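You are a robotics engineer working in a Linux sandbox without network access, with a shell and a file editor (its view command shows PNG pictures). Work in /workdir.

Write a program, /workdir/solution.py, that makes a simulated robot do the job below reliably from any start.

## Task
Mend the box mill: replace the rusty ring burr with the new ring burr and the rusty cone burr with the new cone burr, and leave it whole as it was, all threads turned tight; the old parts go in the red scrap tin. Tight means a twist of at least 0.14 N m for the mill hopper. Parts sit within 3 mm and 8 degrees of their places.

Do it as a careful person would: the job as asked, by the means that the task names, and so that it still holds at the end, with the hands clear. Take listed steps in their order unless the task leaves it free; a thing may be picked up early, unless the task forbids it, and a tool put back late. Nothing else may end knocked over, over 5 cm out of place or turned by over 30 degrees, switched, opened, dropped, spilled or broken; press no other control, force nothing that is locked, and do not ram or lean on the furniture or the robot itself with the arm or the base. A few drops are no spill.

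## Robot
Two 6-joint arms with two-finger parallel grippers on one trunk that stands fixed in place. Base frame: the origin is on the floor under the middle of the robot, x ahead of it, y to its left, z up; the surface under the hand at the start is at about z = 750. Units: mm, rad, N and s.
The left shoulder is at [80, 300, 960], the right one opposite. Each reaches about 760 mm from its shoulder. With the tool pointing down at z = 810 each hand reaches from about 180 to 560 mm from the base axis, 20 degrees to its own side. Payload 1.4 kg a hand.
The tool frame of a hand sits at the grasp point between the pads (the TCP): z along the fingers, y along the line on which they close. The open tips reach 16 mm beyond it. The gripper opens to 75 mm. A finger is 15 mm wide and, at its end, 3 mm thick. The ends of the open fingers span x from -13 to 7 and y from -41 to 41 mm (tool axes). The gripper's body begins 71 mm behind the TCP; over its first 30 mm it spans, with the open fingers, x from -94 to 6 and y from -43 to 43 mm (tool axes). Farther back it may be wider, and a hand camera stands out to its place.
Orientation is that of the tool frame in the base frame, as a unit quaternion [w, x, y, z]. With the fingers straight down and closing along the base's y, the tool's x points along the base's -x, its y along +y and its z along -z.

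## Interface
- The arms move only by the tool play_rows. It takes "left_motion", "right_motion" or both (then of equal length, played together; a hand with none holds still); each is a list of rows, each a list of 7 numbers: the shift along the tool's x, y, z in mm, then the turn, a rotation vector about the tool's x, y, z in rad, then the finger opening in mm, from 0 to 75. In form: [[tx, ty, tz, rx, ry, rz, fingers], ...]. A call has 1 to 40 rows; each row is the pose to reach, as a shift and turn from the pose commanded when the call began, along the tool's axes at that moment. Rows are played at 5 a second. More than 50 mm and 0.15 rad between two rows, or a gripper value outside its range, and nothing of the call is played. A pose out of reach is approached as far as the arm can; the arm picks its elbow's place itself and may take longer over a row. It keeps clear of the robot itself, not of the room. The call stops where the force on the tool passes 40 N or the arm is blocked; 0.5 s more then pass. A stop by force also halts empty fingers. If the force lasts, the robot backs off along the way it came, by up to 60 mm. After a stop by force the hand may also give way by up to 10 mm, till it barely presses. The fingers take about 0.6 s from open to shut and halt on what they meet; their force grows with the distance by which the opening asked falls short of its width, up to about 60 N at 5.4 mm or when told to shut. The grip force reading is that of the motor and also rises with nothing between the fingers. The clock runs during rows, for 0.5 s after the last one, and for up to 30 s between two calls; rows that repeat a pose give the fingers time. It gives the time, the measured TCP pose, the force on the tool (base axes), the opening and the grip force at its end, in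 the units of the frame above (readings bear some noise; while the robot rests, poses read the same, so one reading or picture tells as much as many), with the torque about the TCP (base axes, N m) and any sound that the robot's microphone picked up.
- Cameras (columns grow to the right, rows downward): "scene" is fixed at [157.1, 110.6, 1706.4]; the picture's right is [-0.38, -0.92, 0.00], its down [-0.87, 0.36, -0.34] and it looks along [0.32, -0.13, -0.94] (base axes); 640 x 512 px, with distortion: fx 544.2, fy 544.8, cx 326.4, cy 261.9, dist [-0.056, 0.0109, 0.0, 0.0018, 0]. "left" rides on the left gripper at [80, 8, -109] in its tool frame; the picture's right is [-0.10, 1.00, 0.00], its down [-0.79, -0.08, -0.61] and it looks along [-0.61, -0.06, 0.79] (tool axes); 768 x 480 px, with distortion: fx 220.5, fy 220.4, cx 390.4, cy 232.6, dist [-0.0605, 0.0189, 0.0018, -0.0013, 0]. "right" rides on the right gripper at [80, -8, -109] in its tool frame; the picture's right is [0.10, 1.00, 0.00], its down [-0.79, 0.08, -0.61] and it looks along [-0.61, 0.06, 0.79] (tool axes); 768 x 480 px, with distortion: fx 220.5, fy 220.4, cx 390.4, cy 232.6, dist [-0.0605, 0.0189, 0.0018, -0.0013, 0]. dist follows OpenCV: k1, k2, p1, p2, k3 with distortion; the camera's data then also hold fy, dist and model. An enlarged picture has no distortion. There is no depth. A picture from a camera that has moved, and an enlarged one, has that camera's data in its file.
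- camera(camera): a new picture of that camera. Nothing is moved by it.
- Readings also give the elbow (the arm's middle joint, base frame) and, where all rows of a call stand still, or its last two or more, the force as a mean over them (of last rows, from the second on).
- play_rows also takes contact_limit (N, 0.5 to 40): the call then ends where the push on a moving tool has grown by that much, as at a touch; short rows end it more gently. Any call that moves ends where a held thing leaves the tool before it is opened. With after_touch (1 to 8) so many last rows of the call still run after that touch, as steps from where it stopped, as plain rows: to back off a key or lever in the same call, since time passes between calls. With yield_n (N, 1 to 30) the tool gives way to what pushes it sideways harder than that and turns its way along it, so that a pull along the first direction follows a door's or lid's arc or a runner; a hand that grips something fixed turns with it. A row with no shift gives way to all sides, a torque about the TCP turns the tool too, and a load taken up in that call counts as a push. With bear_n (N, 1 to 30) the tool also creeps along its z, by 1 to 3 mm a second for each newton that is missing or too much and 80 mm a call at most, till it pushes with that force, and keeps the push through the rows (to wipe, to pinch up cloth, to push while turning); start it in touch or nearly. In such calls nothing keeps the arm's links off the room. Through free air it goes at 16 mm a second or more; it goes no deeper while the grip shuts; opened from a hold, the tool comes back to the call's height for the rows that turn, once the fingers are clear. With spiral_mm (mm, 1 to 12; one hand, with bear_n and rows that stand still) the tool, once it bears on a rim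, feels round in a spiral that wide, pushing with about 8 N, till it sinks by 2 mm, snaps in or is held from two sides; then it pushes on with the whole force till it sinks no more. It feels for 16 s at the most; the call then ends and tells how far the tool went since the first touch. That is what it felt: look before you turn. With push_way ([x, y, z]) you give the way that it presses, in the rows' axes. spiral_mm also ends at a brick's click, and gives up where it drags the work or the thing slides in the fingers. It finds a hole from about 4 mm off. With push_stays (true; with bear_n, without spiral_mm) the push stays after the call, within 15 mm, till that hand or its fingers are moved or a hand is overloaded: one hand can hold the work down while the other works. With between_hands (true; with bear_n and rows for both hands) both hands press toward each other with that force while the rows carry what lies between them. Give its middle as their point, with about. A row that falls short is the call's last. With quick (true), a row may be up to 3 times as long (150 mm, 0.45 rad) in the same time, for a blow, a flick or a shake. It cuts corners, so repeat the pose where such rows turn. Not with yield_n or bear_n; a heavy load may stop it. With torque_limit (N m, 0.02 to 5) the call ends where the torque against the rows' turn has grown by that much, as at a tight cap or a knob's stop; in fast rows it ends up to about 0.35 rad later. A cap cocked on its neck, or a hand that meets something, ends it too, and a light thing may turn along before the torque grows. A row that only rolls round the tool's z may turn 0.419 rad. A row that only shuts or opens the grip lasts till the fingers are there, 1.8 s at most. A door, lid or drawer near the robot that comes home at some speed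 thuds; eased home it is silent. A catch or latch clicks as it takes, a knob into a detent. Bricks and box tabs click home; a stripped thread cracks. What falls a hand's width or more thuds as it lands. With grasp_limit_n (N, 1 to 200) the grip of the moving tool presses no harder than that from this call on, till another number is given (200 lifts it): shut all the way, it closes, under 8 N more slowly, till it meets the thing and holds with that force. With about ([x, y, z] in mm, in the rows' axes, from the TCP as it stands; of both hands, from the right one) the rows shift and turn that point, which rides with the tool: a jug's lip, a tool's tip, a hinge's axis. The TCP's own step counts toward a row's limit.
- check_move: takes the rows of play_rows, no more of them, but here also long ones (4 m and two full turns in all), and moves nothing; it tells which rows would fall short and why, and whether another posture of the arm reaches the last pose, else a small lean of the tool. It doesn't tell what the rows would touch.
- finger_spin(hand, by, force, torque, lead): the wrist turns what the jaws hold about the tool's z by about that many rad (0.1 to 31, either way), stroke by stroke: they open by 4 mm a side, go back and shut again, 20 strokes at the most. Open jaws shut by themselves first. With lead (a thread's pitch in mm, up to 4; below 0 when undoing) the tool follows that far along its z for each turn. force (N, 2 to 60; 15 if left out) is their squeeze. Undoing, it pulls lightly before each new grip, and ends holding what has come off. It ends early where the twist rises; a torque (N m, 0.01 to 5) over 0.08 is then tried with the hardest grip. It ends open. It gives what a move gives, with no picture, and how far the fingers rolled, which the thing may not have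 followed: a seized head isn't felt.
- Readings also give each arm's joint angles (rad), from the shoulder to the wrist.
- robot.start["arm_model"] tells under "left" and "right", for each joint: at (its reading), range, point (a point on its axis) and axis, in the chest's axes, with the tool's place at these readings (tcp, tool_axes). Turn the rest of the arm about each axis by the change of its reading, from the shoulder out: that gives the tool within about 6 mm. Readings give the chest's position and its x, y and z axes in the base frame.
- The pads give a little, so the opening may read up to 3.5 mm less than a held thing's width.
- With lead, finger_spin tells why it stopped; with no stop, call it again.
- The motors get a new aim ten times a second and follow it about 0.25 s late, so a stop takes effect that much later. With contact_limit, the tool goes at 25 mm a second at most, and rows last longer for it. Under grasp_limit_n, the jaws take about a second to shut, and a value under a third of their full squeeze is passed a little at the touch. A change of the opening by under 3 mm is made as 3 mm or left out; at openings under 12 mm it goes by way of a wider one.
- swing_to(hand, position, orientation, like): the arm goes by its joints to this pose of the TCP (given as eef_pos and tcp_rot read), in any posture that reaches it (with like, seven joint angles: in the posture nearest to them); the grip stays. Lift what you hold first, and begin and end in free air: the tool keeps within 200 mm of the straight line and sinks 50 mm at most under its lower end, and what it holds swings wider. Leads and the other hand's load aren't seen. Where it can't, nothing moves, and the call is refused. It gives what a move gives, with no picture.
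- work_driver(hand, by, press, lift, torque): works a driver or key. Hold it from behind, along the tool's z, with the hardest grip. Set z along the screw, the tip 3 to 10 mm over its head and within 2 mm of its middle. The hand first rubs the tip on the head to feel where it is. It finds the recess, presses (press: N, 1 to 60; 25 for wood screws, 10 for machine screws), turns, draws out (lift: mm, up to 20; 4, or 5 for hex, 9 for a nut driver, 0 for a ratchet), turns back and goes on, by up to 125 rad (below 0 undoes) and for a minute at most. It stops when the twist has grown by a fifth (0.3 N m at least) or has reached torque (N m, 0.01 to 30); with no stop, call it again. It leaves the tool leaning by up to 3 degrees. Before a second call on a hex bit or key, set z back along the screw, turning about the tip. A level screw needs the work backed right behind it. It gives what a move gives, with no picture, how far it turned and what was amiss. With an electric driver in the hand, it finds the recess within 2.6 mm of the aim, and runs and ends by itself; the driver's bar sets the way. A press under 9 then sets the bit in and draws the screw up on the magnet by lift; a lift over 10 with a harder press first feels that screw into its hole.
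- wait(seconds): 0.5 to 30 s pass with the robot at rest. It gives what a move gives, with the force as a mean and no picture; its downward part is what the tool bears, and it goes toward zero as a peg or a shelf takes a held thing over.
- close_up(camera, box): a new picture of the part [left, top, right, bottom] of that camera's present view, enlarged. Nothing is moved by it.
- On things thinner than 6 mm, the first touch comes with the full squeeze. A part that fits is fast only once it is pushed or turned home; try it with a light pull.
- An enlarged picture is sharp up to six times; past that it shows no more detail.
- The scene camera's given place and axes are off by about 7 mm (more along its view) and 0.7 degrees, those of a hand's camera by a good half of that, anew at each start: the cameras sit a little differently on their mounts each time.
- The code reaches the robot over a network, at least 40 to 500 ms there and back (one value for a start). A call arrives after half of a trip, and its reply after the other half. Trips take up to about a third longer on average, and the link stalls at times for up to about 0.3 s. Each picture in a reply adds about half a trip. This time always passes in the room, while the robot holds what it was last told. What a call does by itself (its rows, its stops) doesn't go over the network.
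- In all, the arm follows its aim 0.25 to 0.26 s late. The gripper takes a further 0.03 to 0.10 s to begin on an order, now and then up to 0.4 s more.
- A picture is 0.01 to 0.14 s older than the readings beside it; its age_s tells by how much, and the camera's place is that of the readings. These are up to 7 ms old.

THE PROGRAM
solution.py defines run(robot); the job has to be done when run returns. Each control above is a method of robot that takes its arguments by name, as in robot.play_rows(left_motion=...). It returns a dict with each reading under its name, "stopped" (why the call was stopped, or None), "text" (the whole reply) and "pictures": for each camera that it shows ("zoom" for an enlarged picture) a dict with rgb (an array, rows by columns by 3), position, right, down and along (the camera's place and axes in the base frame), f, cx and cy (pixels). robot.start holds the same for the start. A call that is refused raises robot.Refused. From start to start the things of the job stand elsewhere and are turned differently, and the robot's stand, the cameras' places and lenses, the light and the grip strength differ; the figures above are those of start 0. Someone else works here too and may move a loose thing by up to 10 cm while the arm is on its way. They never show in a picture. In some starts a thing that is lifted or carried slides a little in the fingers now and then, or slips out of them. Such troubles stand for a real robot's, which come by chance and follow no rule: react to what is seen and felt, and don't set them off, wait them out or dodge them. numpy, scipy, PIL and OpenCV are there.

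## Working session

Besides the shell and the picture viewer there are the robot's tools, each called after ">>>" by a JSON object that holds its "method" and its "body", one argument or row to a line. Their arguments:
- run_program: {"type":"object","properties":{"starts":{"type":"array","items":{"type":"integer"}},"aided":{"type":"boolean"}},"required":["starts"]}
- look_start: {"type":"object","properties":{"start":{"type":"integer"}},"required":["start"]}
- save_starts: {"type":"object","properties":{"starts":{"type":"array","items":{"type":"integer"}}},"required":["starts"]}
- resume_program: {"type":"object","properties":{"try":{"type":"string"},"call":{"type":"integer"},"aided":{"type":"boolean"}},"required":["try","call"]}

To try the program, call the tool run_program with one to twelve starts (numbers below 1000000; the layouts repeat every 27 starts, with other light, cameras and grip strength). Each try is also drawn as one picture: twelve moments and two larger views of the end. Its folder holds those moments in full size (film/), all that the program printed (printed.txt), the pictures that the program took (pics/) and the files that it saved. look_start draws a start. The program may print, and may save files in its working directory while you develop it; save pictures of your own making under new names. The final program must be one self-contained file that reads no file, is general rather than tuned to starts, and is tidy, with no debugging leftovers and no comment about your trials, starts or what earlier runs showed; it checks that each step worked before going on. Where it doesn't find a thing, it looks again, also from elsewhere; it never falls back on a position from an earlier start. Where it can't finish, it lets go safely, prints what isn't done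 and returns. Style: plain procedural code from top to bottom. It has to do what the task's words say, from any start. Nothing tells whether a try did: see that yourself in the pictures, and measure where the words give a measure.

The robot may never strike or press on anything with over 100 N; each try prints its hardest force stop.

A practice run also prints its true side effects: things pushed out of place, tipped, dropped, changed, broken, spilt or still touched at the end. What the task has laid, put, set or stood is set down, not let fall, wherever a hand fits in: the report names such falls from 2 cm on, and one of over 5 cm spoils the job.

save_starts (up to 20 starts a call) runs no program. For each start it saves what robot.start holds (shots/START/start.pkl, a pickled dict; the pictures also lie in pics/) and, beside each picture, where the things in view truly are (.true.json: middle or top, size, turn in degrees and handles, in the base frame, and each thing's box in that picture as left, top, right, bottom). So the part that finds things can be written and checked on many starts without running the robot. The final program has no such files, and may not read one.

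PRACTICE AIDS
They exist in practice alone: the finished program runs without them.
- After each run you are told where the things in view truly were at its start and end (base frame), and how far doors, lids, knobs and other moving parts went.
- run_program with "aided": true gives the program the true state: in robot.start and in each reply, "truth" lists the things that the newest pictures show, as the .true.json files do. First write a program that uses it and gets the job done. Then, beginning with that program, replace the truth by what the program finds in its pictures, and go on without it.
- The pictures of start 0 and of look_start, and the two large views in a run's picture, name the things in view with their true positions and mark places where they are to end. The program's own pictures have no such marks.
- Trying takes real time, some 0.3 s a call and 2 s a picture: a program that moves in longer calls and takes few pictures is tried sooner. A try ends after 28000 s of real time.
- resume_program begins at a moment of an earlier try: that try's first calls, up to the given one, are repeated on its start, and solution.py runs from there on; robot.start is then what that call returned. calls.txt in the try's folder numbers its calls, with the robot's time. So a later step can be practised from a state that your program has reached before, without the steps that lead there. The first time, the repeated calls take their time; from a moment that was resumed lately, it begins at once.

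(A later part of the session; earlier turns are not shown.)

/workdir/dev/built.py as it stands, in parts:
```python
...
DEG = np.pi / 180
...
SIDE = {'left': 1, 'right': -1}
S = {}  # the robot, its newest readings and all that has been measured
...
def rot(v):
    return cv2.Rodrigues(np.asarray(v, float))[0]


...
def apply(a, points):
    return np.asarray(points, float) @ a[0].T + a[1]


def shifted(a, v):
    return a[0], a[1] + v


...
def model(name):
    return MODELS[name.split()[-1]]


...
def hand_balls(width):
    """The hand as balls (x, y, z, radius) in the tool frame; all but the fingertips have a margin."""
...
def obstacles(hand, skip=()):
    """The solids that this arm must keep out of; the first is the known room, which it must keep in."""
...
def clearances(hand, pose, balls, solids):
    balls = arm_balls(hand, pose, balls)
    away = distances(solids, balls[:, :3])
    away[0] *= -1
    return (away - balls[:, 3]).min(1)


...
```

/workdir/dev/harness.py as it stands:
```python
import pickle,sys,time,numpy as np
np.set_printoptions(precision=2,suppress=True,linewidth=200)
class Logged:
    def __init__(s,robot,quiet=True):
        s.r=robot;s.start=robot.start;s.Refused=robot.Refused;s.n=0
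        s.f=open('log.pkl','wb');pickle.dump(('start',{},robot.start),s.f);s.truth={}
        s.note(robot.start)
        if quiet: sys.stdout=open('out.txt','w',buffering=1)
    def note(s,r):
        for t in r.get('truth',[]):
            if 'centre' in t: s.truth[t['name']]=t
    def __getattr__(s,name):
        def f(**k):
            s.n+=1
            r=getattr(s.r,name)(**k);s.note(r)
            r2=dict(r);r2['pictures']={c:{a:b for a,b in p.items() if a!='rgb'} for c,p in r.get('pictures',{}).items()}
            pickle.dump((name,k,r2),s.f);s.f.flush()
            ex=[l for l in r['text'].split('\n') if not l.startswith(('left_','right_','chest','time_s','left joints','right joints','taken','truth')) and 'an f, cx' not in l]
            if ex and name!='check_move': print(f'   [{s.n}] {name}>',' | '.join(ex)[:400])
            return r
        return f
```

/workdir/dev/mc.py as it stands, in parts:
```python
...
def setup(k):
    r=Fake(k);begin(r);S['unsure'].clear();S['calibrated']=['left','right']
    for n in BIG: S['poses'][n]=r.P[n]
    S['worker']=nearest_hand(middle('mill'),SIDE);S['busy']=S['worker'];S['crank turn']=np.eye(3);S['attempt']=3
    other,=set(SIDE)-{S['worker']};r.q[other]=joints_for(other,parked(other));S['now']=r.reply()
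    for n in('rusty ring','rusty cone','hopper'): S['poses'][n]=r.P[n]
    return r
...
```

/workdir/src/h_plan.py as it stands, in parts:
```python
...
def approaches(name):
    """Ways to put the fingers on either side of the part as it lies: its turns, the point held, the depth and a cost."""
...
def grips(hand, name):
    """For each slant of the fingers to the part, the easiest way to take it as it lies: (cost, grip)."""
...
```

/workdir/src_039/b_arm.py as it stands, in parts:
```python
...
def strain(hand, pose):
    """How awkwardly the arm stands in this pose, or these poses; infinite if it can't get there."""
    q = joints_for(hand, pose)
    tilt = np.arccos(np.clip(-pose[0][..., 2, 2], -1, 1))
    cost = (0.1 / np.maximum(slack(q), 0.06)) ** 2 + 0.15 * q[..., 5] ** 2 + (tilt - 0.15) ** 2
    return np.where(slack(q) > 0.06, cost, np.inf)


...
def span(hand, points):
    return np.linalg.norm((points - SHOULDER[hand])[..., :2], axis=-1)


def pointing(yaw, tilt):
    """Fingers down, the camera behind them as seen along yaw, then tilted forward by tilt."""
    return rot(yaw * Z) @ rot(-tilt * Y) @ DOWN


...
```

```bash
cd /workdir; cat src/f_room.py src/i_work.py src/j_run.py
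```

```text
# ---------------------------------------------------------------- keeping clear

BODY = faces([block((-200, 178), (-478, 478), (815, 858))]
             + [drum(50, 850, 50, 1100) + [60, 300 * side, 0] for side in SIDE.values()])
TABLE_TOP = faces([block((-2000, 2000), (-2000, 2000), (0, TABLE))])
HOVER = 40  # the hand waits this far over its goal while it looks
ALOFT = 167  # with its foot at this height over the mill's, a part clears the spindle


def hand_balls(width):
    """The hand as balls (x, y, z, radius) in the tool frame; all but the fingertips have a margin."""
    balls = [(x, y, z, 17) for x in (-84, -57, -31, -4) for y in (-32, -11, 11, 32) for z in (-82, -94)]
    balls += [(-44, 0, -125, 36), (-44, 0, -160, 36)]
    balls += [(10, 0, -135, 12), (35, 0, -130, 12), (60, 0, -125, 12), (88, 0, -119, 27)]  # the camera on its bracket
    for z, back, thick in ((14.5, -7.5, 3), (12.5, -9.7, 3), (9, -12, 3.6), (4, -15.5, 4.6), (-2, -19.6, 6),
                           (-10, -25, 8), (-20, -32, 12), (-33, -43, 18), (-48, -62, 24), (-62, -88, 28)):
        front = 5.5 if z > 14 else 7
        for x in np.linspace(back + thick / 2, front - thick / 2, 5):
            balls += [(x, s * (width + thick) / 2, z, thick / 2) for s in (1, -1)]
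    return np.array(balls, float)


def load_balls(name, grip):
    points = apply(grip, np.vstack([model(name)['corners'], np.zeros(3)]))
    return np.c_[points, np.zeros(len(points))]


def arm_balls(hand, pose, balls):
    """The balls of the hand in this pose, with those of forearm and wrist, in the base frame."""
    (_, elbow, fore, wrist), R = linkage(hand, joints_for(hand, pose))
    arm = np.vstack([np.linspace(elbow, fore, 6), wrist, wrist + 55 * R[:, 0]])
    return np.vstack([np.c_[apply(pose, balls[:, :3]), balls[:, 3]], np.c_[arm, np.full(len(arm), 44)]])


def fence(points, margin, slope=0.0):
    """A solid round these points, wider by the margin, and by the slope with height."""
    ways = np.array([level(k * np.pi / 7) for k in range(14)])
    return np.c_[ways - slope * Z, slope * TABLE - margin - (ways @ np.transpose(points)).max(1)][None]


def obstacles(hand, skip=()):
    """The solids that this arm must keep out of; the first is the known room, which it must keep in."""
    other, = set(SIDE) - {hand}
    known = [S['poses'][name][1] for name in (*BIG, *skip) if name in S['poses']]
    known += [shoulder + 160 * level(swing) for shoulder in SHOULDER.values() for swing in (-0.7, 0, 0.7, np.pi)]
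    room = fence(known, 140 + 25 * S['attempt'], 0.3)
    idle = arm_balls(other, parked(other) if other == S['busy'] else tool(other), hand_balls(75))
    extent = np.c_[(idle[:, :3] - idle[:, 3:]).min(0), (idle[:, :3] + idle[:, 3:]).max(0)]
    return np.vstack([room, TABLE_TOP, BODY, faces([block(*extent)]), *solids_about(skip)])


def clearances(hand, pose, balls, solids):
    balls = arm_balls(hand, pose, balls)
    away = distances(solids, balls[:, :3])
    away[0] *= -1
    return (away - balls[:, 3]).min(1)


def crowding(hand, pose, balls, solids):
    """How near the arm comes to things in this pose: zero in the open, infinite at a touch."""
    room = clearances(hand, pose, balls, solids)
    return (4 / room - 0.08).clip(min=0).sum() if room.min() > 1 else np.inf


def raised(hand, pose, height):
    """The pose lifted toward this height, and drawn in or out as far as the arm needs for that."""
    outward = level(bearing(hand, pose[1]))
    steps = np.array([up * Z + out * outward for up in np.linspace(0, max(height - pose[1][2], 0), 8)
                      for out in range(-250, 110, 10)])
    poses = shifted(pose, steps)
    cost = abs(steps @ outward) - 3 * steps[:, 2] + 10 * strain(hand, poses).clip(max=100)
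    cost -= 3000 * slack(joints_for(hand, poses)).clip(max=0.06)
    return shifted(pose, steps[cost.argmin()])


def route(hand, start, goal, height):
    """Up, across by the joints and down; a corner is given twice, or the arm would cut it."""
    first, last = raised(hand, start, height), raised(hand, goal, height)
    a, b = (joints_for(hand, pose) + S['offsets'][hand] for pose in (first, last))
    fine = [forward(hand, q) for q in np.linspace(a, b, 21)]
    steps = np.array([gap(*pair) for pair in zip(fine, fine[1:])]) / np.repeat([40, 0.13], 3)
    n = int(20 * np.linalg.norm(steps.reshape(-1, 3), axis=1).max()) + 1
    return line(start, first, 30) + [forward(hand, q) for q in np.linspace(a, b, n + 1)] + line(last, goal, 30)


def lookout(hand, swing=0.0, tilt=0.35):
    return pointing(swing, tilt), SHOULDER[hand] + 40 * Z + 290 * level(swing)


def parked(hand):
    return lookout(hand, 0.5 * SIDE[hand])


def travel(hand, goal):
    """Take the tool to the goal by the lowest way that keeps clear; the other arm first gets out of the way."""
    if S['busy'] != hand:
        travel(S['busy'], parked(S['busy']))
        S['busy'] = hand
    start, solids = tool(hand), obstacles(hand)
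    if norm(gap(start, goal) / np.repeat([5, 0.03], 3)) < 1:
        return
    if np.isnan([joints_for(hand, start), joints_for(hand, goal)]).any():
        raise Trouble('a pose is out of reach')
    balls = np.vstack([hand_balls(opening(hand)), hand_balls(max(S['fingers'][hand], opening(hand)))]
                      + [load_balls(*S['held'][hand]) for _ in S['held'].keys() & {hand}])
    ends = np.minimum(*(clearances(hand, pose, balls, solids) for pose in (start, goal)))
    for margin in (30, 14, 6, 1):
        for rise in range(0, 260, 25):
            poses = route(hand, start, goal, max(start[1][2], goal[1][2]) + rise)
            fine = (pose for a, b in zip([start] + poses, poses) for pose in line(a, b, 15, 0.07))
            if all(slack(joints_for(hand, pose)) > min(slack(joints(hand)) - 0.03, 0)
                   and (clearances(hand, pose, balls, solids) > np.minimum(ends - 2, margin)).all() for pose in fine):
                dbg('travel', hand, goal[1], 'rise', rise, 'margin', margin, 'rows', len(poses))
                follow(hand, poses)
                return
    raise Trouble('the %s arm finds no clear way' % hand)


def look_at(hand, point, away, yaw=0.0, tilt=0.2):
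    """Go where the camera has a free view of the point: the fingers aim at it, as near to this attitude as may be."""
    ahead, solids = bearing(hand, point), obstacles(hand)
    yaw += 0.15 * S['attempt'] * (-1) ** S['attempt']  # each new attempt looks from elsewhere
    balls = np.vstack([hand_balls(75)] + [load_balls(*S['held'][hand]) for _ in S['held'].keys() & {hand}])
    screens = [placed(BODY, IDENTITY, -12)] + [s for s in solids_about() if distances(s, point[None]).min() > 20]
    views = []
    for tip in np.arange(-50, 55, 5) * DEG:
        for turn in (0, -0.4, 0.4, -0.8, 0.8, -1.3, 1.3):
            R = rot(-tip * level(ahead + np.pi / 2)) @ pointing(ahead + yaw + turn, tilt)
            for more in (0, 30, 60, 100):
                pose = R, point - (away + more) * R[:, 2]
                views.append((6 * tip ** 2 + 2 * turn ** 2 + more / 60 + strain(hand, pose), pose))
    for cost, pose in sorted(views, key=lambda view: view[0]):
        if cost < np.inf and clearances(hand, pose, balls, solids).min() > 20:
            if not hidden(point[None], chain(pose, S['mount'][hand])[1], np.vstack(screens))[0]:
                if hand not in S['held']:
                    S['fingers'][hand] = 75.0
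                travel(hand, pose)
                return
    raise Trouble('the %s hand has no view of a place' % hand)


# ---------------------------------------------------------------- moving parts

SQUEEZE = 55


def backed_off(pose, way=Z):
    """The tool drawn back from a part, as nearly along this way as the fingers on either side of it allow."""
    closing = pose[0][:, 1]
    return shifted(pose, HOVER * (way - (way @ closing) * closing))


def descend(hand, name, goal):
    """Lower the open fingers round a part and shut them."""
    glide(hand, goal, 10)
    if norm(gap(tool(hand), goal)[:3]) < 12:
        settle(hand, goal, 1)
    if norm(gap(tool(hand), goal)[:3]) < 6:
        set_fingers(hand, 0, grasp_limit_n=SQUEEZE)
    if abs(opening(hand) - model(name)['width']) > 3:
        S['unsure'].add(name)
        raise Trouble('the fingers missed the %s' % name)


def let_go(hand, name):
    S['held'].pop(hand, None)
    set_fingers(hand, model(name)['gape'])
    glide(hand, backed_off(tool(hand)), 12)


def try_pull(hand):
    """Make sure by a light pull that the hopper is off its thread."""
    before = tool(hand)[1][2]
    glide(hand, shifted(tool(hand), 16 * Z), 4)
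    dbg_truth('pulled %.1f' % (tool(hand)[1][2] - before), hand, 'hopper')
    if tool(hand)[1][2] < before + 5:
        glide(hand, shifted(tool(hand), -14 * Z), 4)
        let_go(hand, 'hopper')
        note_thread(THREAD - np.pi)
        raise Trouble('the hopper is not yet free')


def take(hand, name, grip):
    """Pick a part up and lift it clear."""
    S['fingers'][hand] = float(model(name)['gape'])
    goal = chain(S['poses'][name], inverse(grip))
    up = upward(goal[1])
    for _ in range(3):
        travel(hand, backed_off(goal, up))
        if on_spindle(S['poses'][name]):
            sight(hand, 'mill', 26)
        if name in riders('tin'):
            sight(hand, 'tin', 38)
        if norm(in_mill(S['poses'][name])[1][:2]) > 2:
            sight(hand, name, 26)
        aimed, goal = goal, chain(S['poses'][name], inverse(grip))
        if strain(hand, goal) == np.inf or tightness(hand, name)(shifted(goal, 2 * Z)) == np.inf:
            raise Trouble('the %s lies otherwise than it seemed' % name)
        if norm(gap(aimed, goal)[:3]) < 5:
            break
    rise = lift_for(name)
    descend(hand, name, goal)
    dbg_truth('shut', hand, name)
    S['held'][hand] = name, chain(inverse(tool(hand)), S['poses'][name])
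    lifted = shifted(tool(hand), rise * up)
    if name == 'hopper' and on_spindle(S['poses'][name]):
        try_pull(hand)
    glide(hand, lifted, 8)
    settle(hand, lifted, 2)
    see_held(hand)


def set_down(hand, name, pose, goal):
    """Stand the held part on the table or in the tin."""
    travel(hand, chain(shifted(pose, HOVER * Z), inverse(S['held'][hand][1])))
    if goal == 'tin':
        in_tin = chain(inverse(S['poses']['tin']), pose)
        sight(hand, 'tin', 38)
        pose = chain(S['poses']['tin'], in_tin)
    see_held(hand)
    grip = S['held'][hand][1]
    down = chain(pose, inverse(grip))
    if strain(hand, down) == np.inf or tightness(hand, name, grip)(shifted(down, 2 * Z)) == np.inf:
        raise Trouble('there is no room for the %s as it is held' % name)
    glide(hand, shifted(down, 8 * Z), 10)
    settle(hand, shifted(down, 8 * Z), 1.5)
    glide(hand, shifted(down, -3 * Z), 3)
    dbg_truth('down', hand, name)
    if norm(gap(tool(hand), down)[:3]) > 14:
        raise Trouble('something is in the way of the %s' % name)
    let_go(hand, name)
    tilt = min(model(name)['tilts'], key=lambda tilt: abs(tilt * DEG - lean(pose))) * DEG
    R = rot((tilt - lean(pose)) * unit(np.cross(Z, pose[0][:, 2]))) @ pose[0]
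    S['poses'][name] = resting(name, R, middle(name, pose) * [1, 1, 0] + (TABLE + 4 * (goal == 'tin')) * Z)
    sight(hand, name, 15)
    dbg_truth('left', hand, name)


def height_of(name):
    return in_mill(S['poses'][name])[1][2]


def on_axis(hand, R, height):
    """The tool's pose that holds its part on the mill's axis, turned by R and with its foot at this height."""
    return chain(chain(S['poses']['mill'], (R, height * Z)), inverse(S['held'][hand][1]))


def thread_in(hand, name, R, aside):
    """Lower the held part home; tells whether it went.  Short steps that all lead downward keep the sticky
    joints going one way, so that each step can put the aim right.  On a rim, light circling finds the way in."""
    mouth, home = model(name)['mouth'], model(name)['home']
    settle(hand, on_axis(hand, R, max(height_of(name), mouth + 15)), 1.5)
    glide(hand, on_axis(hand, R, mouth + 12), 10)
    sight(hand, 'mill', 5)
    see_held(hand)
    for above in (9, 6, 3.5, 1.5, -6):
        glide(hand, shifted(on_axis(hand, R, mouth + above), aside), 2.5)
        if above < 4: dbg_truth('over', hand, name)
    if height_of(name) > mouth - 3:
        centre = on_axis(hand, R, height_of(name) - 1.5)
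        follow(hand, [shifted(centre, min(1 + k / 6, 3.5) * level(k * np.pi / 4)) for k in range(20)] + [centre])
        dbg_truth('circled', hand, name)
    for _ in range(2):
        if home + 2 < height_of(name) < mouth - 3:
            glide(hand, on_axis(hand, R, home - 1.5), 6)
            dbg_truth('sunk', hand, name)
    return height_of(name) < home + 4


def fit_in(hand, name, pose):
    """Take the held part to its place in the mill, and let go of it there."""
    R = in_mill(pose)[0]
    travel(hand, on_axis(hand, R, ALOFT))
    sight(hand, 'mill', 20)
    see_held(hand)
    if choose_place(hand, name, S['held'][hand][1], 'mill', hand)[1] is None:
        raise Trouble('the %s has shifted in the fingers' % name)
    S['heard'] = ''
    if not any(thread_in(hand, name, R, 0.8 * (k > 1) * level(k * np.pi / 2)) for k in range(6)):
        raise Trouble('the %s does not go in' % name)
    if name == 'crank':
        snap_on(hand)
    let_go(hand, name)
    S['poses'][name] = chain(S['poses']['mill'], (R, model(name)['home'] * Z))
    sight(hand, 'mill', 5)
    sight(hand, name, 5)
    dbg_truth('left', hand, name)


def snap_on(hand):
    """Push the crank home, ever harder until it snaps; then ease off."""
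    press(hand, 30, 12)
    for _ in range(5):
        dbg_truth('pressed', hand, 'crank')
        if 'snap' in S['heard']:
            break
        if follow(hand, line(tool(hand), shifted(tool(hand), -8 * Z), 3), contact_limit=20)['stopped']:
            break
    for _ in range(2):
        press(hand, 1, 10)


def arrived(name, aim):
    pose = S['poses'][name]
    if holder(name):
        return False
    if aim == 'tin':
        return outside('tin', middle(name)) < -5 and middle(name)[2] < TABLE + 32
    if aim == 'table':
        return pose[1][2] < TABLE + 25 and lean(pose) < 10 * DEG and abs(span(S['worker'], pose[1]) - 345) < 135
    R, foot = in_mill(pose)
    if name == 'crank' and ('snap' not in S['heard'] or norm(rotvec(R @ S['crank turn'].T)) > 6 * DEG):
        return False
    return abs(foot - model(name)['home'] * Z).max() < 3 and lean((R, foot)) < 5 * DEG


def bring(name, aim):
    """Get a part to its aim, by way of the table where one grip or one hand won't do."""
    for _ in range(5):
        if name in S['unsure']:
            search(name)
        if arrived(name, aim):
            return
        if not holder(name):
            hand, grip, _, _ = plan(name, aim)
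            take(hand, name, grip)
        hand, _, goal, pose = plan(name, aim)
        if goal == 'mill':
            fit_in(hand, name, pose)
        else:
            set_down(hand, name, pose, goal)
    raise Trouble('the %s does not get there' % name)


# ---------------------------------------------------------------- the hopper's thread

def circle_hopper(hand, angle, step=0.13, **options):
    """Swing the tool round the mill's axis, along the thread; gives how far it went and whether it was stopped."""
    start, foot = tool(hand), S['poses']['mill'][1]
    poses = [shifted(turned(start, rot(a * Z), foot), a / (2 * np.pi) * PITCH * Z)
             for a in np.linspace(0, angle, int(abs(angle) / step) + 2)[1:]]
    stopped = follow(hand, poses, **options)['stopped']
    return angle / 2 + wrap(gap(start, tool(hand))[5] - angle / 2), stopped


def grip_hopper(hand, start, back):
    """Take the hopper at the start of a stroke: from afar, or by opening and swinging back."""
    if back:
        set_fingers(hand, 75)
        circle_hopper(hand, back)
        sight(hand, 'mill', 5)
    else:
        S['fingers'][hand] = 75.0
        for _ in range(2):
            travel(hand, shifted(chain(S['poses']['mill'], start), HOVER * Z))
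            sight(hand, 'mill', 20)
    descend(hand, 'hopper', chain(S['poses']['mill'], start))


def note_thread(angle):
    S['thread'] = angle
    rise = np.clip(angle - THREAD, -THREAD, 0) / (2 * np.pi) * PITCH
    S['poses']['hopper'] = chain(S['poses']['mill'], shifted(IDENTITY, (MODELS['hopper']['home'] + rise) * Z))


def unscrew_hopper():
    """Turn the hopper a little farther than its thread is long."""
    hand, went = S['worker'], 0
    start, stroke = hopper_stroke(hand, 1)
    while S['thread'] < THREAD + 0.3:
        grip_hopper(hand, start, -went)
        went, _ = circle_hopper(hand, np.clip(THREAD + 0.6 - S['thread'], 0.8, stroke))
        note_thread(S['thread'] + went)
        dbg_truth('turned', hand, 'hopper')
    let_go(hand, 'hopper')
    sight(hand, 'mill', 5)


def tighten_hopper():
    """Turn the hopper down until it twice withstands a twist well over the one asked for."""
    hand, went, stops = S['worker'], 0, 0
    start, stroke = hopper_stroke(hand, -1)
    while stops < 2:
        if S['thread'] < -np.pi:
            raise Trouble('the hopper does not get tight')
        grip_hopper(hand, start, went)
        went, mill = 0, S['poses']['mill']
        while stops < 2 and went < stroke - 0.35:
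            far = S['thread'] > 1.2 and not stops
            angle = min(stroke - went, S['thread'] - 0.8 if far else 0.5)
            turn, stopped = circle_hopper(hand, -angle, 0.13 if far else 0.04, torque_limit=0.35)
            went, stops = went - turn, stops + 1 if stopped else 0
            note_thread(S['thread'] + turn)
            dbg_truth('turned %.2f %s' % (turn, stopped), hand, 'hopper')
            if not far:
                sight(hand, 'mill', 5)
                if abs(gap(mill, S['poses']['mill'])[5]) > 4 * DEG:
                    stops = 2
    let_go(hand, 'hopper')
    sight(hand, 'mill', 5)
    sight(hand, 'hopper', 5)
    left = (in_mill(S['poses']['hopper'])[1][2] - MODELS['ring']['home']) / PITCH * 2 * np.pi
    dbg('left', left)
    if left > 0.55 * THREAD:
        note_thread(min(left, THREAD))
        raise Trouble('the hopper is stuck high on its thread')
    note_thread(0)


# ---------------------------------------------------------------- the job

def begin(robot):
    S.clear()
    S.update(robot=robot,
             now=robot.start,  # the newest readings
             busy='left',  # the hand at work; the other one stands aside
             heard='',  # the sounds since the last part was fitted
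             thread=0,  # the angle by which the hopper is undone
             attempt=0,  # how often the present step has failed
             poses={},  # for each thing, where it was last seen or left
             unsure={*BIG, 'new ring', 'new cone'},  # the things that have to be looked for
             held={},  # for a hand with a load, the part and its pose in the tool frame
             calibrated=[],  # the hands whose joints' offsets have been measured
             offsets={hand: np.zeros(6) for hand in SIDE},
             fingers=dict.fromkeys(SIDE, 75.0),  # the opening asked of each hand
             views={hand: as_picture(robot.start['pictures'][hand]) for hand in SIDE})
    S['mount'] = {hand: chain(inverse(tool(hand)), S['views'][hand]['pose']) for hand in SIDE}  # camera in tool frame
    S['stated eye'] = {hand: S['mount'][hand][1] for hand in SIDE}
    S['mount score'] = dict.fromkeys(SIDE, 0.4)


def get_ready():
    """Calibrate the hand that works on the mill and the one that fetches the spares."""
    S['worker'] = nearest_hand(middle('mill'), SIDE)
    for name in ('mill', 'board'):
        hand = nearest_hand(middle(name), SIDE)
        if hand not in S['calibrated']:
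            calibrate(hand, name)
    inspect('tin')
    S['poses'].update({'new ring': S['poses']['board'], 'new cone': S['poses']['board']})


def study_mill():
    """Note the parts in the mill, and which way its crank points."""
    hand = S['worker']
    look_at(hand, apply(S['poses']['mill'], 130 * Z), 110)
    sight(hand, 'mill', 20)
    hub = chain(S['poses']['mill'], shifted(IDENTITY, MODELS['crank']['home'] * Z))
    pic = close_up(hand, hub[1], 90, BIG)
    guesses = [(hub[0] @ rot(yaw * DEG * Z), hub[1]) for yaw in range(0, 360, 3)]
    score, pose = match(pic, crank_edges, guesses, 3, 0.8, (1.5, (0.5, 0.5, 3)))
    dbg_fit('study', 'crank', pic, score, hub, pose)
    if score < MODELS['crank']['sure']:
        raise Trouble('the crank is not to be seen')
    S['crank turn'] = rot(heading(in_mill(pose)[0][:, 0]) * Z)
    S['poses']['crank'] = hub[0] @ S['crank turn'], hub[1]
    for name in ('rusty ring', 'rusty cone'):
        S['poses'][name] = chain(S['poses']['mill'], shifted(IDENTITY, model(name)['home'] * Z))
    note_thread(0)


def remove_hopper():
    if S['thread'] < THREAD:
        unscrew_hopper()
    bring('hopper', 'table')


def fit_hopper():
    if S['thread'] <= -np.pi:
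        remove_hopper()
    if S['thread'] >= THREAD:
        bring('hopper', 'mill')
    tighten_hopper()


def withdraw():
    """After a mishap: open fingers that hold no load, and go straight up until all is clear."""
    hand = S['busy']
    if hand not in S['held'] and not S['fingers'][hand]:
        set_fingers(hand, min(opening(hand) + 22, 75))
    height = tool(hand)[1][2] + HOVER
    if 'mill' in S['poses'] and norm(in_mill(tool(hand))[1][:2]) < 70:
        height = TABLE + ALOFT + HOVER
    if tool(hand)[1][2] < TABLE + ALOFT + HOVER - 10:
        goal = raised(hand, tool(hand), height)
        glide(hand, goal, 10)
        settle(hand, goal, 3)


def persist(step, *arguments):
    """Try a step until it has worked, or too often; tells which."""
    for attempt in range(6):
        S['attempt'] = attempt
        try:
            if attempt:
                withdraw()
            survey()
            step(*arguments)
            return True
        except Trouble as trouble:
            print('Trouble:', trouble)
    return False


def unload():
    """Set down on the table whatever is still held."""
    withdraw()
    for hand, (name, _) in list(S['held'].items()):
        _, _, goal, pose = plan(name, 'table')
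        set_down(hand, name, pose, goal)


def unload_here():
    """Lower whatever is still held until it touches, and let go."""
    for hand, (name, _) in list(S['held'].items()):
        fall = apply(S['poses'][name], model(name)['corners'])[:, 2].min() - TABLE + 3
        follow(hand, line(tool(hand), shifted(tool(hand), -fall * Z), 5), contact_limit=10)
        let_go(hand, name)


def stand_back():
    travel(S['busy'], parked(S['busy']))


JOB = (('find the things', get_ready),
       ('find the crank', study_mill),
       ('set the new ring burr ready', bring, 'new ring', 'table'),
       ('set the new cone burr ready', bring, 'new cone', 'table'),
       ('take the crank off', bring, 'crank', 'table'),
       ('take the hopper off', remove_hopper),
       ('put the rusty cone burr in the tin', bring, 'rusty cone', 'tin'),
       ('put the rusty ring burr in the tin', bring, 'rusty ring', 'tin'),
       ('fit the new ring burr', bring, 'new ring', 'mill'),
       ('fit the new cone burr', bring, 'new cone', 'mill'),
       ('screw the hopper on tight', fit_hopper),
       ('push the crank on', bring, 'crank', 'mill'))


def run(robot):
    begin(robot)
    for done, (_, *step) in enumerate(JOB):
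        dbg('=====', _, S['now']['time_s'])
        if not persist(*step):
            print('Not done:', '; '.join(what for what, *_ in JOB[done:]))
            break
    else:
        print('The mill is mended and the old burrs are in the tin.')
    S['unsure'].clear()
    if S['held'] and not persist(unload):
        persist(unload_here)
    persist(stand_back)
```

```bash
cd /workdir; cat dev/mc.py dev/mc2.py dev/build.py dev/sol_res2.py | cut -c1-200 | head -220
```

```text
# usage: mc.py part seed n : how often a part that has fallen near the mill has no plan
import sys,io,contextlib,time,pickle; sys.path.insert(0,'/workdir/dev')
from fake import *
def setup(k):
    r=Fake(k);begin(r);S['unsure'].clear();S['calibrated']=['left','right']
    for n in BIG: S['poses'][n]=r.P[n]
    S['worker']=nearest_hand(middle('mill'),SIDE);S['busy']=S['worker'];S['crank turn']=np.eye(3);S['attempt']=3
    other,=set(SIDE)-{S['worker']};r.q[other]=joints_for(other,parked(other));S['now']=r.reply()
    for n in('rusty ring','rusty cone','hopper'): S['poses'][n]=r.P[n]
    return r
def draw(name,seed):
    rng=np.random.default_rng(seed);k=int(rng.integers(27));setup(k)
    if name!='crank': S['poses'].pop('hopper');S['thread']=THREAD
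    while True:
        p=S['poses']['mill'][1]+rng.uniform(70,220)*level(rng.uniform(0,7));u=rng.random()
        if name=='crank': R=rot((rng.choice([93,-93]) if u<.7 else 0 if u<.85 else 180)*DEG*X)@rot((8*DEG if u>=.85 else 0)*Y)
        else: R=rot(model(name)['tilts'][int(u*3)]*DEG*Y)
        P=resting(name,rot(rng.uniform(0,7)*Z)@R,p)
        if distances(np.vstack(solids_about([name])),apply(P,model(name)['corners'])+Z).min()>0 and all(outside(b,p)>0 for b in BIG): break
    S['poses'][name]=P;return k,P
def attempt(name):
    with contextlib.redirect_stdout(io.StringIO()):
        try: m=plan(name,'tin' if 'rusty' in name else 'table');return m
        except Trouble: S['unsure'].clear();return None
if __name__=='__main__':
    name=sys.argv[1].replace('_',' ');seeds=eval(sys.argv[2]);bad=[];t=time.time()
    for seed in seeds:
        k,P=draw(name,seed);m=attempt(name)
        if not m:
            bad.append(seed);c=middle(name);M=S['poses']['mill'][1];w=S['worker'];a=bearing(w,M)
            print(seed,'layout',k,'at',c.round(),'rel',(rot(-a*Z)@(c-M))[:2].round(),'span %.0f'%span(w,c),'lean %.0f'%(lean(P)/DEG),'x dir %.0f'%(wrap(heading(P[0][:,0])-a)/DEG),'tin %.0f'%outside('t
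    print(name,len(bad),'of',len(seeds),bad,'%.0f s'%(time.time()-t))
from mc import *
name=sys.argv[1].replace('_',' ')
for seed in eval(sys.argv[2]):
    k,P=draw(name,seed);w=S['worker'];G=grips(w,name)
    # why: count candidates by reach and by solid
    solids=obstacles(w,[name]);balls=hand_balls(model(name)['gape']);reach=0;best_=(-99,None)
    for spins,point,depth,extra in approaches(name):
        for slant in range(-175,185,5):
            for R in P[0]@spins@pointing(0,slant*DEG):
                if R[2,2]<-.5 and abs(R[2,1])<.45:
                    T=R,apply(P,point)-depth*R[:,2]
                    if strain(w,T)<np.inf and strain(w,shifted(T,40*Z))<np.inf:
                        reach+=1;c=np.minimum(clearances(w,T,balls,solids),clearances(w,shifted(T,40*Z),balls,solids))
                        if c.min()>best_[0]: best_=(c.min(),c.argmin(),np.round(np.arccos(-R[2,2])/DEG),extra)
    print(seed,'grips',len(G),'reachable',reach,'best clearance',best_,flush=True)
import ast,glob,re,sys,collections
out=[]
for f in sorted(glob.glob('/workdir/src/*.py')):
    src=open(f).read();L=src.rstrip('\n').split('\n');kill=set()
    def isdbg(n): return isinstance(n,ast.Expr) and isinstance(n.value,ast.Call) and getattr(n.value.func,'id','').startswith('dbg')
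    for n in ast.walk(ast.parse(src)):
        if isdbg(n) or isinstance(n,ast.If) and all(map(isdbg,n.body)) and not n.orelse: kill|=set(range(n.lineno-1,n.end_lineno))
    out.append('\n'.join(l for i,l in enumerate(L) if i not in kill).strip('\n'))
s='\n\n\n'.join(out)+'\n'
assert 'dbg' not in s
t=ast.parse(s);open('/workdir/dev/built.py','w').write(s)
loads=collections.Counter(n.id for n in ast.walk(t) if isinstance(n,ast.Name) and isinstance(n.ctx,ast.Load))
for n in t.body:
    names=[n.name] if isinstance(n,(ast.FunctionDef,ast.ClassDef)) else [x.id for x in ast.walk(n) if isinstance(x,ast.Name) and isinstance(x.ctx,ast.Store)] if isinstance(n,ast.Assign) else []
    for k in names:
        if not loads[k] and k not in('run','_'): print('unused',k)
    if isinstance(n,ast.FunctionDef):
        ld={x.id for x in ast.walk(n) if isinstance(x,ast.Name) and isinstance(x.ctx,ast.Load)}
        for k in {x.id for x in ast.walk(n) if isinstance(x,ast.Name) and isinstance(x.ctx,ast.Store)}|{a.arg for a in n.args.args}:
            if k not in ld and k!='_': print('unused local',n.name,k)
print(len(s.split('\n')),'lines; longest',max(map(len,s.split('\n'))),'; >130:',sum(len(l)>130 for l in s.split('\n')))
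if 'go' in sys.argv: open('/workdir/solution.py','w').write(s)
import sys,pickle; sys.path.insert(0,'/workdir/dev')
import numpy as np, core
from core import *
from harness import Logged
def run(robot):
    r=Logged(robot);T=pickle.load(open('/workdir/dev/res.pkl','rb'));q=np.array(r.start['left_joint angles']+r.start['right_joint angles'])
    key=min(T,key=lambda k:abs(q-k).sum())
    if abs(q-key).sum()<.2:
        S.clear();S.update(T[key][0],robot=r,now=r.start)
        e=core.either_way_up;core.either_way_up=lambda name,pose:e(name,pose) if name!='rusty ring' else [pose,turned(pose,rot(np.pi*pose[0][:,0]),middle(name,pose))]
        print(persist(bring,'rusty ring','table'),S['poses']['rusty ring'])
    else:
        r.start=dict(r.start,pictures={h:r.camera(camera=h)['pictures'][h] for h in SIDE})
        begin(r);persist(get_ready);S['crank turn']=np.eye(3)
        for n in('rusty ring','rusty cone'): S['poses'][n]=chain(S['poses']['mill'],shifted(IDENTITY,85*Z))
        note_thread(0);S['unsure']-={'new ring','new cone'}
        S['poses']['new ring']=np.eye(3),np.array([356.,91,750]);S['poses']['new cone']=np.eye(3),np.array([354.,-8,750])
        S['poses']['crank']=np.eye(3),np.array([660.,215,750]);S['unsure'].add('crank')
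        print(persist(bring,'crank','table'),S['poses']['crank'])
    persist(stand_back)
```

```bash
cd /workdir/dev; cat > t159.py <<'EOF'
from mc import *
setup(24)
S['poses']['mill']=(rot(-68*DEG*Z),np.array([506.,251,750]))
print('mill true', S['poses']['mill'], 'tin', S['poses']['tin'][1], S['poses']['board'][1])
name='crank'
P=(np.array([[-1.,0,0],[0,0,1],[0,1,0]]),np.array([689.,208,763]))
S['poses'][name]=P
print(np.linalg.det(P[0]))
print('new ring' in S['poses'])
for w in SIDE:
    G=grips(w,name)
    solids=obstacles(w,[name]);balls=hand_balls(model(name)['gape'])
    for spins,point,depth,extra in approaches(name):
        reach=0;best_=(-99,None)
        for slant in range(-175,185,5):
            for R in P[0]@spins@pointing(0,slant*DEG):
                if R[2,2]<-.5 and abs(R[2,1])<.45:
                    T=R,apply(P,point)-depth*R[:,2]
                    if strain(w,T)<np.inf and strain(w,shifted(T,40*Z))<np.inf:
                        reach+=1;c=np.minimum(clearances(w,T,balls,solids),clearances(w,shifted(T,40*Z),balls,solids))
                        if c.min()>best_[0]: best_=(c.min(),c.argmin(),np.round(np.arccos(-R[2,2])/DEG),np.round(R[:,2],2))
        print(w,point,depth,'reachable',reach,'best',best_, span(w,apply(P,point)))
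    print(w,len(G),len(solids))
EOF
python3 t159.py; cat ../src/b_arm.py; cat ../src/e_state.py
```

```text
mill true (array([[ 0.37,  0.93,  0.  ],
       [-0.93,  0.37,  0.  ],
       [ 0.  ,  0.  ,  1.  ]]), array([506., 251., 750.])) tin [618.  27. 750.] [ 538. -200.  750.]
1.0
False
left [ 0.   0.  15.5] 10 reachable 0 best (-99, None) 633.6349501092881
left [ 0.  0. 10.] 13 reachable 4 best (np.float64(-39.887479469090586), np.int64(6), np.float64(40.0), array([ 0.64,  0.  , -0.77])) 634.3224731948254
left [67.  0. 20.] 13 reachable 49 best (np.float64(-1.6495990281596278), np.int64(18), np.float64(28.0), array([ 0.32,  0.34, -0.88])) 566.5933285876212
left 0 19
right [ 0.   0.  15.5] 10 reachable 0 best (-99, None) 818.3478783500327
right [ 0.  0. 10.] 13 reachable 0 best (-99, None) 814.8404751851739
right [67.  0. 20.] 13 reachable 0 best (-99, None) 771.1212615406217
right 0 19
# ---------------------------------------------------------------- the arms

DOWN = np.diag([-1.0, 1.0, -1.0])
WRIST = np.array([44.0, 0.0, 166.3])
SHOULDER = {hand: np.array([60.0, 300 * side, 960]) for hand, side in SIDE.items()}
LIMITS = np.array([[-2.58, -1.53, 0.45, -1.535, 0.04, -2.058], [2.58, 2.05, 3.05, 1.535, 3.10, 2.058]])


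def linkage(hand, q):
    """The places of shoulder, elbow, forearm's end and wrist, and the axes there."""
    R = rot(-SIDE[hand] * q[0] * Z)
    points = [SHOULDER[hand] + 20 * R[:, 0]]
    for angle, link in ((q[1], (0, 0, 264)), (q[2] - np.pi / 2, (245, 0, 60)), (q[3] - np.pi / 2, (0, 0, -74))):
        R = R @ rot(angle * Y)
        points.append(points[-1] + R @ link)
    return points, R


def forward(hand, q):
    points, R = linkage(hand, q)
    R = R @ rot(SIDE[hand] * (q[4] - np.pi / 2) * X) @ rot(SIDE[hand] * q[5] * Z) @ DOWN
    return R, points[-1] + R @ WRIST


def joints_for(hand, pose):
    """The joint readings at which the tool truly has this pose, or these poses; NaN out of reach."""
    x, y, z = np.moveaxis(pose[1] - pose[0] @ WRIST - SHOULDER[hand], -1, 0)
    M, swing = np.moveaxis(pose[0] @ DOWN, (-2, -1), (0, 1)), np.arctan2(y, x)
    aside = [np.cos(swing) * M[1, k] - np.sin(swing) * M[0, k] for k in range(3)]
    pitch = np.arctan2(np.cos(swing) * M[0, 2] + np.sin(swing) * M[1, 2], M[2, 2])
    out, up, fore = np.hypot(x, y) - 20 + 74 * np.sin(pitch), z + 74 * np.cos(pitch), np.hypot(245, 60)
    c = (out ** 2 + up ** 2 - 264 ** 2 - fore ** 2) / (2 * 264 * fore)
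    bend = np.arccos(np.where(abs(c) < 1, c, np.nan))
    shoulder = np.arctan2(out, up) - np.arctan2(fore * np.sin(bend), 264 + fore * c)
    elbow, side = bend + np.arctan2(60, 245), SIDE[hand]
    q = [-side * swing, shoulder, elbow, pitch - shoulder - elbow + np.pi,
         np.pi / 2 - side * np.arcsin(np.clip(aside[2], -1, 1)), side * np.arctan2(aside[0], aside[1])]
    return np.stack(q, axis=-1) - S['offsets'][hand]


def slack(q):
    """How far the tightest joint is from its end."""
    return np.nan_to_num(np.minimum(q - LIMITS[0], LIMITS[1] - q).min(-1), nan=-1)


def strain(hand, pose):
    """How awkwardly the arm stands in this pose, or these poses; infinite if it can't get there."""
    q = joints_for(hand, pose)
    tilt = np.arccos(np.clip(-pose[0][..., 2, 2], -1, 1))
    cost = (0.1 / np.maximum(slack(q), 0.06)) ** 2 + 0.15 * q[..., 5] ** 2 + (tilt - 0.15) ** 2
    return np.where(slack(q) > 0.06, cost, np.inf)


def bearing(hand, point):
    return heading(point - SHOULDER[hand])


def span(hand, points):
    return np.linalg.norm((points - SHOULDER[hand])[..., :2], axis=-1)


def pointing(yaw, tilt):
    """Fingers down, the camera behind them as seen along yaw, then tilted forward by tilt."""
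    return rot(yaw * Z) @ rot(-tilt * Y) @ DOWN


def reading(hand, name):
    return np.array(S['now'][hand + '_' + name], float)


def joints(hand):
    return np.delete(reading(hand, 'joint angles'), 2)


def opening(hand):
    return float(reading(hand, 'grip_width'))


def tool(hand):
    """Where the tool truly is, as far as its joints' offsets are known."""
    q = joints(hand)
    return shifted(forward(hand, q + S['offsets'][hand]), reading(hand, 'eef_pos') - forward(hand, q)[1])


def act(control, **arguments):
    try:
        reply = getattr(S['robot'], control)(**arguments)
    except S['robot'].Refused as refusal:
        raise Trouble('the robot refused a move (%s)' % refusal)
    if 'left_eef_pos' in reply:
        S['now'] = reply
    S['heard'] += str(reply.get('heard') or '')
    return reply


def play(hand, moves, **options):
    """Play these shifts and turns, and keep track of what the hand holds."""
    rows = [[*map(float, move), S['fingers'][hand]] for move in moves]
    reply = act('play_rows', **{hand + '_motion': rows}, **options)
    if hand in S['held']:
        name, grip = S['held'][hand]
        S['poses'][name] = chain(tool(hand), grip)
        if opening(hand) < model(name)['width'] - 4:
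            del S['held'][hand]
            S['unsure'].add(name)
            raise Trouble('the %s slipped from the fingers' % name)
    if reply['stopped'] and not options:
        raise Trouble('the %s arm was stopped (%s)' % (hand, reply['stopped']))
    return reply


def follow(hand, poses, **options):
    """Lead the tool through these poses; gives the reply of the last call."""
    for first in range(0, len(poses), 22):
        lead = [tool(hand)] + line(tool(hand), poses[first], 45, 0.14)
        path = [joints_for(hand, pose) for pose in lead + poses[first + 1:first + 22]]
        if np.isnan(path).any():
            raise Trouble('a pose is out of reach')
        here = inverse(forward(hand, path[0]))
        reply = play(hand, [gap(IDENTITY, chain(here, forward(hand, q))) for q in path[1:]], **options)
        if reply['stopped']:
            break
    return reply


def glide(hand, pose, mm=25.0):
    follow(hand, line(tool(hand), pose, mm))


def settle(hand, pose, within=0.7):
    """The joints stick a little: ask again for most of what is missing."""
    for _ in range(3):
        miss = gap(tool(hand), pose)
        if norm(miss[:3] * [1, 1, 0.4]) < within and norm(miss[3:]) < DEG:
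            break
        glide(hand, nudged(tool(hand), 0.8 * miss))


def set_fingers(hand, width, **options):
    S['fingers'][hand] = float(width)
    play(hand, np.zeros((2, 6)), **options)


def press(hand, force, rows, **options):
    """Bear straight down with this force."""
    return play(hand, np.zeros((rows, 6)), bear_n=force, push_way=(-tool(hand)[0][2]).tolist(), **options)


# ---------------------------------------------------------------- where things are

def middle(name, pose=None):
    return apply(pose or S['poses'][name], model(name)['middle'])


def holder(name):
    return next((hand for hand, (held, _) in S['held'].items() if held == name), None)


def outside(name, point):
    """How far the point is beyond the top of a big thing, seen from above."""
    return (abs(apply(inverse(S['poses'][name]), point)[:2]) - model(name)['top'][:2]).max()


def riders(name):
    """The parts that lie on or in this thing."""
    if name not in BIG or name not in S['poses']:
        return []
    return [part for part, pose in S['poses'].items()
            if part not in BIG and not holder(part) and outside(name, pose[1]) < 0]


def in_mill(pose):
    return chain(inverse(S['poses']['mill']), pose)


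def on_spindle(pose):
    foot = in_mill(pose)[1]
    return norm(foot[:2]) < 30 and 80 < foot[2] < 155


def over_mill(pose):
    return outside('mill', pose[1]) < 30 and pose[1][2] > TABLE + 80


def note(name, pose):
    """Take down where a thing has been seen; what lies on it or in it has gone along."""
    if name in BIG and name in S['poses']:
        old = S['poses'][name]
        turn = heading(pose[0][:, 0]) - heading(old[0][:, 0])
        pose = pose[0] @ rot((wrap(turn, model(name)['period'] * DEG) - turn) * Z), pose[1]
        for part in riders(name):
            S['poses'][part] = chain(pose, chain(inverse(old), S['poses'][part]))
    S['poses'][name] = pose
    S['unsure'].discard(name)


def solids_about(skip=(), margin=0.0):
    """The solids of all things at rest whose places are known."""
    return [placed(model(name)['solids'], pose, margin) for name, pose in S['poses'].items()
            if name not in skip and not holder(name) and (name in BIG or name not in S['unsure'])]


def levelled(pose):
    return rot(heading(pose[0][:, 0]) * Z), pose[1] * [1, 1, 0] + TABLE * Z


def resting(name, R, point):
    """The part turned by R, with its middle over the point and its lowest corner at that height."""
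    return R, point - R @ model(name)['middle'] * [1, 1, 0] - (model(name)['corners'] @ R[2]).min() * Z


def either_way_up(name, pose):
    """The pose; and its opposite, for the parts that look much the same upside down but don't fit that way."""
    if name not in ('new ring', 'hopper'):
        return [pose]
    ways = [pose, turned(pose, rot(np.pi * pose[0][:, 0]), middle(name, pose))]
    return [min(ways, key=lean)] if on_spindle((pose[0], middle(name, pose))) else ways
```

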